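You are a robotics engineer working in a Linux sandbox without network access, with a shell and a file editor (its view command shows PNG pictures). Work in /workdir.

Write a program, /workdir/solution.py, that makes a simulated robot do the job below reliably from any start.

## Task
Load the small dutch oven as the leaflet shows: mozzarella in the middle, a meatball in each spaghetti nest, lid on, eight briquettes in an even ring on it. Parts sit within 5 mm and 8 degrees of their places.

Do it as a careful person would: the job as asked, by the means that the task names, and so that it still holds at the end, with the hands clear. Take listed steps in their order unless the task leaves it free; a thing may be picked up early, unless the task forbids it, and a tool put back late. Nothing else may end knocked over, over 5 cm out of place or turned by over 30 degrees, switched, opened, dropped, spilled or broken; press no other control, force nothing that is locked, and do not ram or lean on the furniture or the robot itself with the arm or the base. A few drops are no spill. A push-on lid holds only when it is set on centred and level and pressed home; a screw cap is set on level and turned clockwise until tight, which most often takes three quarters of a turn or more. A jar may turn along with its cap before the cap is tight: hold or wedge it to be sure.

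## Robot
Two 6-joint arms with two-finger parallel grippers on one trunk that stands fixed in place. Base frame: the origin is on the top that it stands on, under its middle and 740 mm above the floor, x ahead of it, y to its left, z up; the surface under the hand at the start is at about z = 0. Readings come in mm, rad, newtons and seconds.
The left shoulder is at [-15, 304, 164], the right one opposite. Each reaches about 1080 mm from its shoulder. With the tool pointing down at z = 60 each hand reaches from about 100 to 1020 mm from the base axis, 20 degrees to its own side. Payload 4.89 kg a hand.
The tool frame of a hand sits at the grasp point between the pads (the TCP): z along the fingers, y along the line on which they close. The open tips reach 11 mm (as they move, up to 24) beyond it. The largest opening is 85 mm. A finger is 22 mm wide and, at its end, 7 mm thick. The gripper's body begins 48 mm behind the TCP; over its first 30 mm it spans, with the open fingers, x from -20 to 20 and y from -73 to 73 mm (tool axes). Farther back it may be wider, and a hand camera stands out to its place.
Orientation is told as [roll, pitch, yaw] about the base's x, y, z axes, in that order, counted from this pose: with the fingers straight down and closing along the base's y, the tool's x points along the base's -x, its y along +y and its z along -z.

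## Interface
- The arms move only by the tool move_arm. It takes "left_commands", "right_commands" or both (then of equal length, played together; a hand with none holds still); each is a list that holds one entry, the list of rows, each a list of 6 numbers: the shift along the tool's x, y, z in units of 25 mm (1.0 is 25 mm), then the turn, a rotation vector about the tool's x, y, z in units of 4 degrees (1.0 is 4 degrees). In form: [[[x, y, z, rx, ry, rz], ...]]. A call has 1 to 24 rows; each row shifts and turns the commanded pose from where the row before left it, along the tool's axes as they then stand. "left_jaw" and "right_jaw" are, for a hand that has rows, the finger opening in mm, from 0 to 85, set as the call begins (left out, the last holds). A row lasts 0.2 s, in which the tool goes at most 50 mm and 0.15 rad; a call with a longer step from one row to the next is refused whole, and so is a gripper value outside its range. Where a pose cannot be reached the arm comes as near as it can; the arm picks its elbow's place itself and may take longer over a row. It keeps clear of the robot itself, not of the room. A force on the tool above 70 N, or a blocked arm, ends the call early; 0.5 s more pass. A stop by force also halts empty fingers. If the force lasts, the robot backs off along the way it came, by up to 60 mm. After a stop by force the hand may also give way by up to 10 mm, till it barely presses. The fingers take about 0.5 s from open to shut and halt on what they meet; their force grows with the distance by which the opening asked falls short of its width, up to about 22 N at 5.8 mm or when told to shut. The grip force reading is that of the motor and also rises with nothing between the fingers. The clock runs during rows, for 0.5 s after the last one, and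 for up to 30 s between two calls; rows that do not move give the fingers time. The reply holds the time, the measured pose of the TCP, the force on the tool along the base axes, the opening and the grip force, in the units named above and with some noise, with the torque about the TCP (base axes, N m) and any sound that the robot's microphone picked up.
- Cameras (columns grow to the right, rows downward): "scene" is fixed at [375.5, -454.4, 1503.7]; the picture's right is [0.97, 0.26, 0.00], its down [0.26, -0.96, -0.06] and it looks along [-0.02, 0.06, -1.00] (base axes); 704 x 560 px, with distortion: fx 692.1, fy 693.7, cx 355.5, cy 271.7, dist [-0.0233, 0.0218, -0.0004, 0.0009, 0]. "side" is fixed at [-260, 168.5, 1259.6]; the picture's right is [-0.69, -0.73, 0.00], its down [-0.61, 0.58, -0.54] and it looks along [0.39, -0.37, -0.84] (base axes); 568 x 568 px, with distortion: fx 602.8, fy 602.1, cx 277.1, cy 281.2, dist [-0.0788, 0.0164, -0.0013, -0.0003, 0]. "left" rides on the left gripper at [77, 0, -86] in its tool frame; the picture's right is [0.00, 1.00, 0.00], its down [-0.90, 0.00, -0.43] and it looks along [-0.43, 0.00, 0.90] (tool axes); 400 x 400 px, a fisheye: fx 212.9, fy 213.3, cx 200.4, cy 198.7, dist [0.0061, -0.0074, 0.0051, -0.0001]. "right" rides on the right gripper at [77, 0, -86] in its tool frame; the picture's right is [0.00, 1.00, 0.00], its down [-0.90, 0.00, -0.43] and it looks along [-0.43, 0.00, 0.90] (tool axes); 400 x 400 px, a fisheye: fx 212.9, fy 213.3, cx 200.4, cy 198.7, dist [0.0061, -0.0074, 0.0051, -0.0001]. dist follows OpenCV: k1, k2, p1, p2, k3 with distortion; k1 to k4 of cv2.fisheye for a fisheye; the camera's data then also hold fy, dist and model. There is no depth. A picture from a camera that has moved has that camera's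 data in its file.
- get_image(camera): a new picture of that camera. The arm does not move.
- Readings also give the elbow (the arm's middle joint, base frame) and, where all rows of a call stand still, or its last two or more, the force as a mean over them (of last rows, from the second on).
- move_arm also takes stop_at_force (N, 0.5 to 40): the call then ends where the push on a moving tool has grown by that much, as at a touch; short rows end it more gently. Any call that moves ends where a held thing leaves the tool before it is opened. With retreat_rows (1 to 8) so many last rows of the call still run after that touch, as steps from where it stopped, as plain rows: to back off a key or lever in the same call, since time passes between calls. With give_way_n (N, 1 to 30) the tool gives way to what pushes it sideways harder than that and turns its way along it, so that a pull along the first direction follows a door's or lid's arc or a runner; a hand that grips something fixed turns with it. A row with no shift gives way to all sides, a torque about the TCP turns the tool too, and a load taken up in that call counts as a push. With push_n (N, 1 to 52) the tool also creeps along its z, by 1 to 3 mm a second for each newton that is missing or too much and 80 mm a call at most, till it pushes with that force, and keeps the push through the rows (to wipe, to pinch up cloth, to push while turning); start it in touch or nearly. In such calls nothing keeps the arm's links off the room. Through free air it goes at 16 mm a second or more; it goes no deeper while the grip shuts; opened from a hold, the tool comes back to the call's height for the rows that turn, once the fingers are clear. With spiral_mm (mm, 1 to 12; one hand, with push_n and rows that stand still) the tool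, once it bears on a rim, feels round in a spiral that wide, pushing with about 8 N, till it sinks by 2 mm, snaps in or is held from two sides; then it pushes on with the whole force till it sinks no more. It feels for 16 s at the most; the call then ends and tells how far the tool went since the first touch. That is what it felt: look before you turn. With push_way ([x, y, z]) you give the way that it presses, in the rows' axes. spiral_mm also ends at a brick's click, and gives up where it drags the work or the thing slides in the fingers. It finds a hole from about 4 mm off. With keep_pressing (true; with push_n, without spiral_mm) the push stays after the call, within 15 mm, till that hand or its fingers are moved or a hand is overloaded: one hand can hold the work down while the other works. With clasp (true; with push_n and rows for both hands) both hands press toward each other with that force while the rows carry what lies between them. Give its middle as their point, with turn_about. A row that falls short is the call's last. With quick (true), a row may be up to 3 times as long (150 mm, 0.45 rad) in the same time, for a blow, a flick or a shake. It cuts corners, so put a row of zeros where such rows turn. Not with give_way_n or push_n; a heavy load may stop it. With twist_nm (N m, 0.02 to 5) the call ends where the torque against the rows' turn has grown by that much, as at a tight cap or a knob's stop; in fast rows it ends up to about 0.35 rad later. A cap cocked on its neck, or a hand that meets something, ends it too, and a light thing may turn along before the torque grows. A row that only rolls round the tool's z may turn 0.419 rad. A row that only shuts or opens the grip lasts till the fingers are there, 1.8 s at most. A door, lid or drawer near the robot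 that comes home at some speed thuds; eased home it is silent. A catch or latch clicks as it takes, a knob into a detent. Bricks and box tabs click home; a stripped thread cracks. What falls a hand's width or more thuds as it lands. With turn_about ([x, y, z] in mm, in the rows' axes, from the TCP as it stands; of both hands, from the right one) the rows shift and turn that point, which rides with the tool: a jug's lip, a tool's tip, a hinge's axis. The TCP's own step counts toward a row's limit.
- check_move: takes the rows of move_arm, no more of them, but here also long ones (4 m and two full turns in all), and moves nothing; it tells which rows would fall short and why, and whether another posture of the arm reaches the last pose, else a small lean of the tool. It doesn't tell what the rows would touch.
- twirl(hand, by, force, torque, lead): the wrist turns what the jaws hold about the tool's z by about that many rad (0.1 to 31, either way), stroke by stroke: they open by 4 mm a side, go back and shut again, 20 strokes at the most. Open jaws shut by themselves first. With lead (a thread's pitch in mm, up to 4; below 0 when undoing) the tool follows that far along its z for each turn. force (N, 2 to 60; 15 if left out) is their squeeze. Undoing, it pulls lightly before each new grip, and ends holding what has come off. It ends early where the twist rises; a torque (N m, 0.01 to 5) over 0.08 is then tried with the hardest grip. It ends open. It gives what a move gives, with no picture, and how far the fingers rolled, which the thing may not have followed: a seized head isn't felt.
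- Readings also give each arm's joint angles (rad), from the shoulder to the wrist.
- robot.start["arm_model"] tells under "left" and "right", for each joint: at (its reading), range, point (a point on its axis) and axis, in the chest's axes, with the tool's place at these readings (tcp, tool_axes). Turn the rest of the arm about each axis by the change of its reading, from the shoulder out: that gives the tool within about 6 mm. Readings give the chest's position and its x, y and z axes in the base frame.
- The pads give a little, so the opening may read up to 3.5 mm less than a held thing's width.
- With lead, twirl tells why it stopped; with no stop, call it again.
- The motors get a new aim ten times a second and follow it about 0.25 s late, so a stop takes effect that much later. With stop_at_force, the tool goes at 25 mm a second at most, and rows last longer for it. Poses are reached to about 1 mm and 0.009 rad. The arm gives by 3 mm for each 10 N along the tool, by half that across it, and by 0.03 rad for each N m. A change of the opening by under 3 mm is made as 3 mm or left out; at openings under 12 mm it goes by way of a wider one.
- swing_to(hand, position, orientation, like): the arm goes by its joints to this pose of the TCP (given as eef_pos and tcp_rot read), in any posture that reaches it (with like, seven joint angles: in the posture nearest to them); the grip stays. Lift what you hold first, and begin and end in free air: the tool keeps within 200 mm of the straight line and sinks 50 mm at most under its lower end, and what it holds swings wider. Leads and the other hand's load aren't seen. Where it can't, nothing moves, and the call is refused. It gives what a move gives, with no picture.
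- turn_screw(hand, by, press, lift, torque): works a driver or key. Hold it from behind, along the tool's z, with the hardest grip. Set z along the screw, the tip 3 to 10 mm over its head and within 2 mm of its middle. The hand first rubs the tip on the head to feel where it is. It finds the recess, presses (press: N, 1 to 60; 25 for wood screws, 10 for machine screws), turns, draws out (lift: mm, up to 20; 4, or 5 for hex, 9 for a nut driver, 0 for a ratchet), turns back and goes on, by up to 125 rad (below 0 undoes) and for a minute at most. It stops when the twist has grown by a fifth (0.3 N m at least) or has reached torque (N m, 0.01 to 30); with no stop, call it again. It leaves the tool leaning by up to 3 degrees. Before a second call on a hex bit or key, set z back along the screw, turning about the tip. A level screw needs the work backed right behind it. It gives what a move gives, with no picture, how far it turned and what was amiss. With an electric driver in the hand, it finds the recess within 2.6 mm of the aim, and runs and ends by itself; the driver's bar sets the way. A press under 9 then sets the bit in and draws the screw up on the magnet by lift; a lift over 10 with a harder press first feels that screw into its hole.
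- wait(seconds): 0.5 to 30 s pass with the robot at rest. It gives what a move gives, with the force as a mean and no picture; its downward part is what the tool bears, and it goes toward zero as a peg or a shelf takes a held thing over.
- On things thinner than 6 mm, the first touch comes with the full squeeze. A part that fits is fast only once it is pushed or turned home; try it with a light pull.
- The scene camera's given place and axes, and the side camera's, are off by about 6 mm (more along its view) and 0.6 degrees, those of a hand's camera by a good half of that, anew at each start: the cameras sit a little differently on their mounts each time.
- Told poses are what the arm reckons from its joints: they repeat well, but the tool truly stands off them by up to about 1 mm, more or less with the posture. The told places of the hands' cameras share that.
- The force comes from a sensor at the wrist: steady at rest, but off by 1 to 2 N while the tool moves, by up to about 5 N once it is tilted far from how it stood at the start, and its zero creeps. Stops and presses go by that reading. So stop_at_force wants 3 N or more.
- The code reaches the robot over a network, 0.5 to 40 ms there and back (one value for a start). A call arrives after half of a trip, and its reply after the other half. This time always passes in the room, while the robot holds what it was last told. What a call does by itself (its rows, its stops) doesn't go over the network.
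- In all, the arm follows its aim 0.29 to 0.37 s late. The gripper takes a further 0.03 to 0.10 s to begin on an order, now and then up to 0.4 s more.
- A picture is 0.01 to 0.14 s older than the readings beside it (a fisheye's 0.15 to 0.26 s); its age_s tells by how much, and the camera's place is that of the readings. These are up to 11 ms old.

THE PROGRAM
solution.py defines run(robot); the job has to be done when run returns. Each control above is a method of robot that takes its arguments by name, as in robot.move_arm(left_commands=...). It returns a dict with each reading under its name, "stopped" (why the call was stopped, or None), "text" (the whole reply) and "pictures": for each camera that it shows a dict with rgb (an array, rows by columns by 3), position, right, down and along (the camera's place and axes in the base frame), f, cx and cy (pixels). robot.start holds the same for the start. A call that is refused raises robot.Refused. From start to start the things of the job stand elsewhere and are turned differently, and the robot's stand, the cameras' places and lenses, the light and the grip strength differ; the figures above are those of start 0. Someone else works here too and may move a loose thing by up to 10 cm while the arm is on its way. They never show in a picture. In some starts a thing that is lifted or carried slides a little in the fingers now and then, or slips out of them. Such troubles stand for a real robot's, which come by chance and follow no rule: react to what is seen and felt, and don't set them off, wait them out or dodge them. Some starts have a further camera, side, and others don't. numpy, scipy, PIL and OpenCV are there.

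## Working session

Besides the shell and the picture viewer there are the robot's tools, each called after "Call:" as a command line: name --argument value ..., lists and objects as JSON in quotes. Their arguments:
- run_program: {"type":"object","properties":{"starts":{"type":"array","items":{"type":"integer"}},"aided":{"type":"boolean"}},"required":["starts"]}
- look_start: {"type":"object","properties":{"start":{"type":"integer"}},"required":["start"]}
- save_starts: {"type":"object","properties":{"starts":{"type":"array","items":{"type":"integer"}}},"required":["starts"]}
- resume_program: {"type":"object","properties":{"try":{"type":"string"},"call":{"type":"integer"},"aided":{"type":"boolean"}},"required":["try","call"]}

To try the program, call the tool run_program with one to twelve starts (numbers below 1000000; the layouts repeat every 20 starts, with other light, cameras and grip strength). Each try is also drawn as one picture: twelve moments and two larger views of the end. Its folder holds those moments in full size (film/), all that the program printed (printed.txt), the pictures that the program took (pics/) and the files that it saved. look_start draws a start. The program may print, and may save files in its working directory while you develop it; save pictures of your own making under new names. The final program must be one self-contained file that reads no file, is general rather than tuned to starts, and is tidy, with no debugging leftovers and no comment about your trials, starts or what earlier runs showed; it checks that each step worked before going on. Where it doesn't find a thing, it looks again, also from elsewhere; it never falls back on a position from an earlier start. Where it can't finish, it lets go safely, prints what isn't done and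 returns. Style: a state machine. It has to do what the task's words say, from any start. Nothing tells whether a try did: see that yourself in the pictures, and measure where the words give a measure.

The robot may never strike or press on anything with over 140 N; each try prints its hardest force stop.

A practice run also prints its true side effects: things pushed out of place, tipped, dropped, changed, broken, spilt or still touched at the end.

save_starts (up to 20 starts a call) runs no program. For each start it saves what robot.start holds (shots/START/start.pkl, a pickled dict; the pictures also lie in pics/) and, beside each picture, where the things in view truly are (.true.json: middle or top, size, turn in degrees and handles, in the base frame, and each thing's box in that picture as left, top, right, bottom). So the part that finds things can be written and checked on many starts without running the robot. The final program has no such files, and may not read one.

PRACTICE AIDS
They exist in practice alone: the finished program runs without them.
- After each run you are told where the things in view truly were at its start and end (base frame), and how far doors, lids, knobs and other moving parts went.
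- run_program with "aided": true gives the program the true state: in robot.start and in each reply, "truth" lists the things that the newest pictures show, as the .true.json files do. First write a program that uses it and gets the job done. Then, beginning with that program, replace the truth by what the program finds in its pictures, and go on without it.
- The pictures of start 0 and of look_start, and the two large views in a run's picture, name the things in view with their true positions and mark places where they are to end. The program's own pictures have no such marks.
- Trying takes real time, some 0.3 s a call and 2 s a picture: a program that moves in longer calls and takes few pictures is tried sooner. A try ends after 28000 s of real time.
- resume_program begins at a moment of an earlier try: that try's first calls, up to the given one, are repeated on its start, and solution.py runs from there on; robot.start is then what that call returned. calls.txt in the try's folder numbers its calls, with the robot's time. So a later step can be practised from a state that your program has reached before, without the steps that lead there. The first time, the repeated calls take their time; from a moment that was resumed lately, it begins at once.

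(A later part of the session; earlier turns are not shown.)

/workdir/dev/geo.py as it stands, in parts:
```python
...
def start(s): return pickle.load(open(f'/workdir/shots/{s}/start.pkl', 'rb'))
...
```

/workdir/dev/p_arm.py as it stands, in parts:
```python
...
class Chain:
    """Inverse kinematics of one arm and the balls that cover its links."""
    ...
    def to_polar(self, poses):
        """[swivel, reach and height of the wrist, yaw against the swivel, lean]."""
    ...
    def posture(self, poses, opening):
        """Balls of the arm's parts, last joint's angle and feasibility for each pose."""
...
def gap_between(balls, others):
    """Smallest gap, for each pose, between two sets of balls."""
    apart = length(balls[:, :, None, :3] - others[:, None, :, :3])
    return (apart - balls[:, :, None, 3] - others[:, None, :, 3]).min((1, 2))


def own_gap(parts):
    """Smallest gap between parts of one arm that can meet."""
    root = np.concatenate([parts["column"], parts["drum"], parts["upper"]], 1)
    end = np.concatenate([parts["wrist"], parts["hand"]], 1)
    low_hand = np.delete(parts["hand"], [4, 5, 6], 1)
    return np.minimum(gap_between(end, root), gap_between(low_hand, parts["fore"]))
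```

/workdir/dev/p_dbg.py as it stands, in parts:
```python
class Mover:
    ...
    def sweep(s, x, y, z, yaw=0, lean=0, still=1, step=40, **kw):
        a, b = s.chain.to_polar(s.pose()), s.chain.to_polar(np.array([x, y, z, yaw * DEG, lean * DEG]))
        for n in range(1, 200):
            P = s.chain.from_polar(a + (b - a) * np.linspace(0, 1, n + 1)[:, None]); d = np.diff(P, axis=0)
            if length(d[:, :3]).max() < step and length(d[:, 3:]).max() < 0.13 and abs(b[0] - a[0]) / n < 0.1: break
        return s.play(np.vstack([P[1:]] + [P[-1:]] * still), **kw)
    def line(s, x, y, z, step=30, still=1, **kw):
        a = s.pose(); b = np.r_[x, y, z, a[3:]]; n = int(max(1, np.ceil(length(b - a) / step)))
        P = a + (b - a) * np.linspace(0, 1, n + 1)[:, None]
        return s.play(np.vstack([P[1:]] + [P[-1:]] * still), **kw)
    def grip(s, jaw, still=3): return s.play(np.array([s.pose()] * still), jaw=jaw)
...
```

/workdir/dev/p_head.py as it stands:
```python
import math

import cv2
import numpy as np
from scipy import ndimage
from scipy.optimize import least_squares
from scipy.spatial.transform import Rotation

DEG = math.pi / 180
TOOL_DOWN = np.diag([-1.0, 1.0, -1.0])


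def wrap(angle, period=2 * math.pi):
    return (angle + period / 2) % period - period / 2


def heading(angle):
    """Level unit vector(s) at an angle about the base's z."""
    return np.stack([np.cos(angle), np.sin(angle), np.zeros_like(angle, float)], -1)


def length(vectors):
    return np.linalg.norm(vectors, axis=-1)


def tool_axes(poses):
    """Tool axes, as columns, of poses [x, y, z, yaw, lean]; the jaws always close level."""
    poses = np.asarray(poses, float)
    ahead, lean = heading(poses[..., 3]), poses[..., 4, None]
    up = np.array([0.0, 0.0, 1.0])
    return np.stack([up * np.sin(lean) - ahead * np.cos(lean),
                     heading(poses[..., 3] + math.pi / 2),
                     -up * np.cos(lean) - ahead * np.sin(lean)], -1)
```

Call:
run_program --starts '[13]' --aided true

```text
start 13: the program ran to its end; ended at 22 s after 902 calls; force stops 0; side effects: none; picture: runs/009_start13/film.png
truly, at the start (base frame, mm): small oven lid middle [347.0, -392.0, 26.0], turned 15.0 degrees; mozzarella piece middle [175.0, 284.0, 15.0], turned 80.0 degrees; spaghetti nest middle [243.0, 263.0, 17.0], turned -100.0 degrees; frozen meatball middle [164.0, 225.0, 18.0], turned -100.0 degrees; spaghetti nest middle [228.0, 183.0, 17.0], turned -30.0 degrees; frozen meatball middle [154.0, 166.0, 18.0], turned 0.0 degrees; spaghetti nest middle [213.0, 102.0, 17.0], turned 40.0 degrees; frozen meatball middle [143.0, 107.0, 18.0], turned 100.0 degrees; quick-light briquette middle [463.0, 310.0, 17.0], turned -97.0 degrees; quick-light briquette middle [454.0, 242.0, 17.0], turned -93.0 degrees; quick-light briquette middle [444.0, 175.0, 17.0], turned -100.0 degrees; quick-light briquette middle [434.0, 108.0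, 17.0], turned -103.0 degrees; quick-light briquette middle [531.0, 300.0, 17.0], turned -105.0 degrees; quick-light briquette middle [521.0, 233.0, 17.0], turned -104.0 degrees; quick-light briquette middle [511.0, 166.0, 17.0], turned -99.0 degrees; quick-light briquette middle [502.0, 98.0, 17.0], turned -105.0 degrees
truly, at the end (base frame, mm): small oven lid middle [347.0, -392.0, 26.0], turned 15.0 degrees; mozzarella piece middle [175.0, 284.0, 15.0], turned 80.0 degrees; spaghetti nest middle [243.0, 263.0, 17.0], turned -100.0 degrees; frozen meatball middle [164.0, 225.0, 18.0], turned -100.0 degrees; spaghetti nest middle [228.0, 183.0, 17.0], turned -30.0 degrees; frozen meatball middle [154.0, 166.0, 18.0], turned 0.0 degrees; spaghetti nest middle [213.0, 102.0, 17.0], turned 40.0 degrees; frozen meatball middle [143.0, 107.0, 18.0], turned 100.0 degrees; quick-light briquette middle [463.0, 310.0, 17.0], turned -97.0 degrees; quick-light briquette middle [454.0, 242.0, 17.0], turned -93.0 degrees; quick-light briquette middle [444.0, 175.0, 17.0], turned -100.0 degrees; quick-light briquette middle [434.0, 108.0, 17.0], turned -103.0 degrees; quick-light briquette middle [531.0, 300.0, 17.0], turned -105.0 degrees; quick-light briquette middle [521.0, 233.0, 17.0], turned -104.0 degrees; quick-light briquette middle [511.0, 166.0, 17.0], turned -99.0 degrees; quick-light briquette middle [502.0, 98.0, 17.0], turned -105.0 degrees
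```

```bash
cd /workdir/dev; cat > t7.py <<'EOF'
import pickle,re,collections
exec(open('p_head.py').read()+open('p_arm.py').read())
D=pickle.load(open('../runs/009_start13/checks.pkl','rb'))
print(collections.Counter(re.sub(r'[-\d.]+','#',t.split('(')[1].split(';')[0]) if '(' in t else t for p,t in D))
P=np.array([p for p,t in D]); bad=np.array(['short' in t for p,t in D])
ch=Chain([60,-420,164.]); parts,roll,ok=ch.posture(P,60); g=own_gap(parts)
for lo in range(-15,75,5):
    k=(g>=lo)&(g<lo+5); print(lo,k.sum(),bad[k].sum())
pol=ch.to_polar(P); side=heading(pol[:,0]+np.pi/2)
end=np.concatenate([parts['wrist'],parts['hand']],1)
ball=np.c_[ch.shoulder+132*side,np.full(len(P),87)][:,None]
G={'ball':gap_between(end,ball),'upper':gap_between(end,parts['upper']),'col':gap_between(end,parts['column']),'fore':gap_between(np.delete(parts['hand'],[4,5,6],1),parts['fore']),'foreup':gap_between(parts['fore'][:,6:],np.concatenate([parts['column'],parts['drum']],1))}
for i in np.argsort(-g*bad)[:14]: print(P[i,:3].round(),(P[i,3:]/DEG).round(),pol[i,1:3].round(),{k:int(v[i]) for k,v in G.items()},D[i][1][28:110])
EOF
python3 t7.py
```

```text
Counter({'every row is in reach': 774, "row #: the arm would meet the robot's body": 126})
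-15 5 5
-10 10 9
-5 11 8
0 17 16
5 18 9
10 27 12
15 26 8
20 38 17
25 46 11
30 52 8
35 64 13
40 86 4
45 62 1
50 95 1
55 74 1
60 93 0
65 83 2
70 93 1
[ 244. -398.  239.] [115.   0.] [128. 317.] {'ball': 50, 'upper': 103, 'col': 99, 'fore': 89, 'foreup': 196}  row 7 (row 7: the arm would meet the robot's body; short by 11.0 mm and 0.0 rad; 
[ 254. -411.  179.] [129.   4.] [126. 256.] {'ball': 45, 'upper': 99, 'col': 84, 'fore': 88, 'foreup': 138}  row 7 (row 7: the arm would meet the robot's body; short by 19.0 mm and 0.0 rad; 
[ 236. -393.  235.] [-57.   0.] [117. 313.] {'ball': 43, 'upper': 89, 'col': 92, 'fore': 89, 'foreup': 192}  row 7 (row 7: the arm would meet the robot's body; short by 28.0 mm and 0.0 rad; 
[ 247. -405.  189.] [154.   0.] [132. 267.] {'ball': 36, 'upper': 97, 'col': 98, 'fore': 89, 'foreup': 155}  row 7 (row 7: the arm would meet the robot's body; short by 23.0 mm and 0.0 rad; 
[ 258. -419.  190.] [13.  0.] [146. 268.] {'ball': 26, 'upper': 81, 'col': 82, 'fore': 89, 'foreup': 158}  row 7 (row 7: the arm would meet the robot's body; short by 12.0 mm and 0.0 rad; 
[ 187. -416.  247.] [-7. 14.] [125. 319.] {'ball': 19, 'upper': 60, 'col': 87, 'fore': 73, 'foreup': 210}  row 7 (row 7: the arm would meet the robot's body; short by 23.0 mm and 0.0 rad; 
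[ 295. -290.  234.] [-107.   39.] [134. 258.] {'ball': 31, 'upper': 57, 'col': 150, 'fore': 111, 'foreup': 182}  row 7 (row 7: the arm would meet the robot's body; short by 10.0 mm and 0.0 rad; 
[ 246. -385.  232.] [-70.  36.] [217. 264.] {'ball': 16, 'upper': 53, 'col': 98, 'fore': 96, 'foreup': 219}  row 7 (row 7: the arm would meet the robot's body; short by 6.0 mm and 0.0 rad; n
[ 241. -407.  190.] [111.   0.] [122. 268.] {'ball': 20, 'upper': 84, 'col': 71, 'fore': 89, 'foreup': 155}  row 7 (row 7: the arm would meet the robot's body; short by 37.0 mm and 0.0 rad; 
[ 233. -330.  209.] [-48.  36.] [233. 240.] {'ball': 13, 'upper': 57, 'col': 95, 'fore': 95, 'foreup': 208}  row 7 (row 7: the arm would meet the robot's body; short by 10.0 mm and 0.0 rad; 
[ 203. -362.  223.] [-41.  40.] [227. 245.] {'ball': 16, 'upper': 56, 'col': 70, 'fore': 89, 'foreup': 215}  row 7 (row 7: the arm would meet the robot's body; short by 5.0 mm and 0.0 rad; n
[ 199. -294.  185.] [-25.  44.] [265. 194.] {'ball': 12, 'upper': 60, 'col': 86, 'fore': 93, 'foreup': 202}  row 7 (row 7: the arm would meet the robot's body; short by 15.0 mm and 0.0 rad; 
[ 151. -318.  220.] [-0. 45.] [247. 227.] {'ball': 12, 'upper': 48, 'col': 62, 'fore': 85, 'foreup': 217}  row 7 (row 7: the arm would meet the robot's body; short by 13.0 mm and 0.0 rad; 
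[ 142. -323.  224.] [ 7. 47.] [249. 226.] {'ball': 10, 'upper': 44, 'col': 59, 'fore': 82, 'foreup': 218}  row 7 (row 7: the arm would meet the robot's body; short by 13.0 mm and 0.0 rad; 
```

```bash
cd /workdir/dev; cat >> t7.py <<'EOF'
print()
elbow=parts['fore'][:,0,:3]-7*side
def cap(lat,R,a=0,b=1):
    s=np.linspace(a,b,20)[None,:,None]; c=(ch.shoulder+lat*side)[:,None]+(elbow-ch.shoulder)[:,None]*s
    return np.concatenate([c,np.full(c.shape[:2]+(1,),R)],-1)
U=cap(132,87)
H=parts['hand']
grp={'w1':parts['wrist'][:,:5],'w2':parts['wrist'][:,5:],'w3':H[:,3:7],'body':H[:,:3],'cam':H[:,7:10],'fing':H[:,10:]}
GG={k:gap_between(v,U) for k,v in grp.items()}; GG['col']=G['col']; GG['fore']=G['fore']
keys=list(GG); M=np.array([GG[k] for k in keys]).T
t=np.zeros(len(keys))
def score(t):
    p=(M<t).any(1); return (bad&~p).sum()*3+(p&~bad).sum()
for it in range(4):
    for j in range(len(keys)):
        c=np.arange(-30,60); sc=[score(np.where(np.arange(len(keys))==j,v,t)) for v in c]; t[j]=c[len(c)-1-np.argmin(sc[::-1])]
p=(M<t).any(1); print(dict(zip(keys,t)),'missed',(bad&~p).sum(),'false',(p&~bad).sum())
for i in np.nonzero(bad&~p)[0]: print(P[i,:3].round(),(P[i,3:]/DEG).round(),dict(zip(keys,M[i].astype(int).tolist())))
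EOF
python3 t7.py | tail -n +35 | sed 's/np.float64//g'
```

```text
{'w1': (10.0), 'w2': (-12.0), 'w3': (40.0), 'body': (14.0), 'cam': (-2.0), 'fing': (14.0), 'col': (25.0), 'fore': (-1.0)} missed 12 false 18
[ 203. -362.  223.] [-41.  40.] {'w1': 169, 'w2': 162, 'w3': 137, 'body': 52, 'cam': 51, 'fing': 16, 'col': 70, 'fore': 89}
[ 244. -398.  239.] [115.   0.] {'w1': 151, 'w2': 137, 'w3': 154, 'body': 81, 'cam': 154, 'fing': 50, 'col': 99, 'fore': 89}
[ 236. -393.  235.] [-57.   0.] {'w1': 148, 'w2': 135, 'w3': 146, 'body': 72, 'cam': 55, 'fing': 43, 'col': 92, 'fore': 89}
[ 254. -411.  179.] [129.   4.] {'w1': 97, 'w2': 83, 'w3': 105, 'body': 45, 'cam': 136, 'fing': 45, 'col': 84, 'fore': 88}
[ 241. -407.  190.] [111.   0.] {'w1': 113, 'w2': 100, 'w3': 110, 'body': 41, 'cam': 122, 'fing': 20, 'col': 71, 'fore': 89}
[ 187. -416.  247.] [-7. 14.] {'w1': 165, 'w2': 155, 'w3': 149, 'body': 70, 'cam': 87, 'fing': 19, 'col': 87, 'fore': 73}
[ 258. -419.  190.] [13.  0.] {'w1': 116, 'w2': 101, 'w3': 123, 'body': 58, 'cam': 60, 'fing': 26, 'col': 82, 'fore': 89}
[ 155. -347.  185.] [85. 29.] {'w1': 113, 'w2': 101, 'w3': 110, 'body': 52, 'cam': 105, 'fing': 16, 'col': 32, 'fore': 41}
[ 295. -290.  234.] [-107.   39.] {'w1': 138, 'w2': 133, 'w3': 110, 'body': 54, 'cam': 121, 'fing': 26, 'col': 150, 'fore': 111}
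[ 151. -326.   57.] [80. 49.] {'w1': 78, 'w2': 61, 'w3': 106, 'body': 73, 'cam': 71, 'fing': 50, 'col': 50, 'fore': 36}
[ 247. -405.  189.] [154.   0.] {'w1': 113, 'w2': 100, 'w3': 115, 'body': 47, 'cam': 132, 'fing': 36, 'col': 98, 'fore': 89}
[ 246. -385.  232.] [-70.  36.] {'w1': 172, 'w2': 165, 'w3': 145, 'body': 64, 'cam': 67, 'fing': 15, 'col': 98, 'fore': 96}
```

```bash
cd /workdir/dev; cat > x4.py <<'EOF'

def tip(w): return 24.3 - 57.15 * (1 - math.sqrt(1 - ((w / 2 - 5.7) / 57.15) ** 2))
def run(robot):
    a = Mover(robot, 'right'); b = Mover(robot, 'left'); T = robot.start['truth']
    b.sweep(330, 680, 400, 60, quiet=True)
    pot = np.array([324., -100.]); log = []
    def pic(tag, name=None):
        r = robot.get_image(camera='right'); log.append((tag, r['truth']))
        if name: print('  ', tag, [(t['centre'], t['yaw'], t['tilt'], t['size']) for t in r['truth'] if name in t['name'] and length(np.array(t['centre'][:2]) - a.p[:2]) < 50])
    def look(c, h, yaw, lean=0):
        P = np.array([0, 0, 0, yaw * DEG, lean * DEG]); t = np.r_[c, h] - tool_axes(P) @ [77, 0, -86]
        a.sweep(*t, yaw, lean, still=2, quiet=True); pic('look')
    def move(t, yaw, w, ask, tipz, to, yaw2, zplace, opening, release):
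        n = t['name']; x, y, _ = t['centre']; z = tipz + tip(w); print(n)
        a.sweep(x, y, 200, yaw, jaw=opening, quiet=True); a.line(x, y, z + 40, quiet=True); a.line(x, y, z, step=15, quiet=True)
        for k in ask: a.grip(k)
        a.line(x, y, z + 30, step=10, still=3); pic('held', n)
        a.line(x, y, 200, quiet=True); a.sweep(*to, 200, yaw2, quiet=True); z2 = z - t['foot_top_z'][0] + zplace
        a.line(*to, z2 + 5, still=2, quiet=True); pic('above', n); a.line(*to, z2 - 5, step=0.6, still=0, stop_at_force=3); print('   touch', round(a.mp[2] - z2, 1)); pic('down', n)
        a.grip(release); a.line(*to, z2 + 30, step=10, quiet=True); pic('released', n); a.line(*to, 200, quiet=True)
    by = lambda n: [t for t in T if n in t['name']]
    move(by('mozz')[0], 20, 36, [38, 35], 9, pot, 0, 33.4, 50, 44)
    slots = [(pot + 52.3 * heading(np.array(k * DEG))[:2], k) for k in (0, 120, 240)]
    for t, (c, k), ask in zip(by('nest'), slots, ([56, 53], [55, 51], [48])):
        move(t, 80, 54, ask, 10, c, wrap(k, 180), 33.4, 66, 61)
    look(pot, 260, 0, 0)
    for t, (c, k), ask in zip(by('meat'), slots, ([27], [25], [0])):
        move(t, 80, 29, ask, 13, c, wrap(k, 180), 44, 42, 36)
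    look(pot, 260, 0, 0); look(pot, 220, 0, 20)
    t = by('lid')[0]; x, y, _ = t['centre']; yaw = wrap(t['yaw'], 180); print('lid')
    a.sweep(x, y, 200, yaw, jaw=40, quiet=True); a.line(x, y, 50, step=20); a.grip(0, 5); a.line(x, y, 80, step=6, still=4); pic('held', 'lid')
    a.line(x, y, 200, step=20, still=3); pic('held', 'lid'); a.sweep(*pot, 200, 90, step=20); a.line(*pot, 160, step=15, still=3); pic('above', 'lid')
    a.line(*pot, 135, step=1, still=0, stop_at_force=6); pic('down', 'lid'); a.grip(40); a.line(*pot, 220); pic('released', 'lid')
    look(pot, 300, 0, 0); look(pot, 280, 0, 25)
    zl = [t for t in log[-1][1] if 'lid' in t['name']][0]['foot_top_z'][0]
    for k, t in enumerate(by('briq')):
        ang = k * 45; c = pot + 71.3 * heading(np.array(ang * DEG))[:2]
        move(t, wrap(t['yaw'], 90), 41, [36], 13, c, wrap(ang + 90 - 1, 180) + 1, zl + 14, 54, 45)
        if k in (0, 3, 7): look(pot, 300, 0, 10)
    look(pot, 260, 0, 15); look(pot, 260, 90, 0); look(pot + [-50, 0], 240, 0, 0)
    import pickle; pickle.dump(log, open('log.pkl', 'wb'))
EOF
cat p_head.py p_arm.py p_dbg.py x4.py > ../solution.py
```

```text
(no output)
```

Call:
run_program --starts '[13]' --aided true

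```text
start 13: the program ran to its end; ended at 384 s after 281 calls; force stops 0; side effects: none; picture: runs/010_start13/film.png
truly, at the start (base frame, mm): small oven lid middle [347.0, -392.0, 26.0], turned 15.0 degrees; mozzarella piece middle [175.0, 284.0, 15.0], turned 80.0 degrees; spaghetti nest middle [243.0, 263.0, 17.0], turned -100.0 degrees; frozen meatball middle [164.0, 225.0, 18.0], turned -100.0 degrees; spaghetti nest middle [228.0, 183.0, 17.0], turned -30.0 degrees; frozen meatball middle [154.0, 166.0, 18.0], turned 0.0 degrees; spaghetti nest middle [213.0, 102.0, 17.0], turned 40.0 degrees; frozen meatball middle [143.0, 107.0, 18.0], turned 100.0 degrees; quick-light briquette middle [463.0, 310.0, 17.0], turned -97.0 degrees; quick-light briquette middle [454.0, 242.0, 17.0], turned -93.0 degrees; quick-light briquette middle [444.0, 175.0, 17.0], turned -100.0 degrees; quick-light briquette middle [434.0, 108.0, 17.0], turned -103.0 degrees; quick-light briquette middle [531.0, 300.0, 17.0], turned -105.0 degrees; quick-light briquette middle [521.0, 233.0, 17.0], turned -104.0 degrees; quick-light briquette middle [511.0, 166.0, 17.0], turned -99.0 degrees; quick-light briquette middle [502.0, 98.0, 17.0], turned -105.0 degrees
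truly, at the end (base frame, mm): small oven lid middle [322.0, -104.0, 130.0], turned 90.0 degrees; mozzarella piece middle [175.0, 284.0, 15.0], turned 80.0 degrees; spaghetti nest middle [243.0, 263.0, 17.0], turned -100.0 degrees; frozen meatball middle [164.0, 225.0, 18.0], turned -100.0 degrees; spaghetti nest middle [322.0, -72.0, 46.0], turned -174.0 degrees; frozen meatball middle [320.0, -72.0, 58.0], turned -146.0 degrees; spaghetti nest middle [309.0, -163.0, 46.0], turned 16.0 degrees; frozen meatball middle [311.0, -164.0, 58.0], turned 74.0 degrees; quick-light briquette middle [400.0, -115.0, 116.0], turned 4.0 degrees; quick-light briquette middle [391.0, -73.0, 123.0], turned -109.0 degrees; quick-light briquette middle [300.0, -36.0, 144.0], turned -28.0 degrees; quick-light briquette middle [301.0, -96.0, 141.0], turned 169.0 degrees; quick-light briquette middle [273.0, -126.0, 134.0], turned -47.0 degrees; quick-light briquette middle [289.0, -172.0, 127.0], turned -117.0 degrees; quick-light briquette middle [341.0, -181.0, 116.0], turned -93.0 degrees; quick-light briquette middle [382.0, -156.0, 113.0], turned -46.0 degrees
0.18] F [-0.4, 0.1, -0.2] w 40.9 19.0 t 342.3 
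   held [([511.0, 164.0, 47.0], -98.0, 0, [41.0, 41.0, 26.0])]
   above [([284.0, -167.0, 126.0], -120.0, 14, [41.0, 41.0, 26.0]), ([326.0, -172.0, 118.0], -91.0, 12, [41.0, 41.0, 26.0])]
   TEXT ["stopped in row 2 (right hand): the force on the tool changed by as much as was asked; the commanded pose now lies on the row's line, as far along as the tool got"]
go [ 324.  -171.3  118.4] [-0.  0.] err [ 0.9 -1.2 16.5] [ 0.4  -0.69 -0.11] F [1.2, 0.0, 1.4] w 41.3 18.7 t 349.7 stopped in row 2 (right hand): the force on the tool changed by as much as was asked; the commanded pose now lies on the row's line, as far along as the tool got
   touch 11.5
   down [([283.0, -168.0, 126.0], -119.0, 14, [41.0, 41.0, 26.0]), ([325.0, -172.0, 118.0], -91.0, 12, [41.0, 41.0, 26.0])]
go [ 324.9 -172.5  134.9] [-0. -1.] err [-1.  -0.4  0.5] [-0.4   0.34  0.11] F [0.4, -1.4, 4.0] w 44.8 0.0 t 350.9 
   released [([283.0, -168.0, 127.0], -119.0, 13, [41.0, 41.0, 26.0]), ([328.0, -174.0, 118.0], -97.0, 13, [41.0, 41.0, 26.0])]
quick-light briquette
go [502.   98.   35.4] [-15.   0.] err [-1.9 -1.  -4.3] [-0.64  0.29  0.22] F [0.2, 0.3, 0.4] w 40.9 19.1 t 360.5 
go [502.   98.   65.4] [-15.   0.] err [-2.  -1.2 -4.9] [-0.64  0.29  0.22] F [-0.3, 0.3, -0.3] w 40.9 18.5 t 362.2 
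   held [([501.0, 96.0, 47.0], -105.0, 1, [41.0, 41.0, 26.0])]
   above [([400.0, -113.0, 115.0], 6.0, 13, [41.0, 41.0, 26.0]), ([333.0, -177.0, 117.0], -97.0, 14, [41.0, 41.0, 26.0]), ([374.0, -150.0, 115.0], -45.0, 2, [41.0, 41.0, 26.0])]
   TEXT ["stopped in row 2 (right hand): the force on the tool changed by as much as was asked; the commanded pose now lies on the row's line, as far along as the tool got"]
go [ 374.4 -150.4  118.4] [45.  0.] err [-0.9 -0.6 10.4] [-0.45  0.53  0.09] F [0.3, 0.2, 0.2] w 40.9 18.5 t 369.2 stopped in row 2 (right hand): the force on the tool changed by as much as was asked; the commanded pose now lies on the row's line, as far along as the tool got
   touch 5.4
   down [([400.0, -113.0, 115.0], 6.0, 12, [41.0, 41.0, 26.0]), ([339.0, -181.0, 115.0], -95.0, 12, [41.0, 41.0, 26.0]), ([374.0, -150.0, 115.0], -45.0, 2, [41.0, 41.0, 26.0])]
go [ 373.5 -151.   128.8] [45.  1.] err [0.  0.1 0.2] [-0.28  0.04  0.  ] F [-0.4, -0.1, 0.9] w 44.8 0.0 t 370.4 
   released [([400.0, -113.0, 115.0], 6.0, 12, [41.0, 41.0, 26.0]), ([339.0, -181.0, 115.0], -93.0, 12, [41.0, 41.0, 26.0]), ([379.0, -154.0, 112.0], -46.0, 12, [41.0, 41.0, 26.0])]
```

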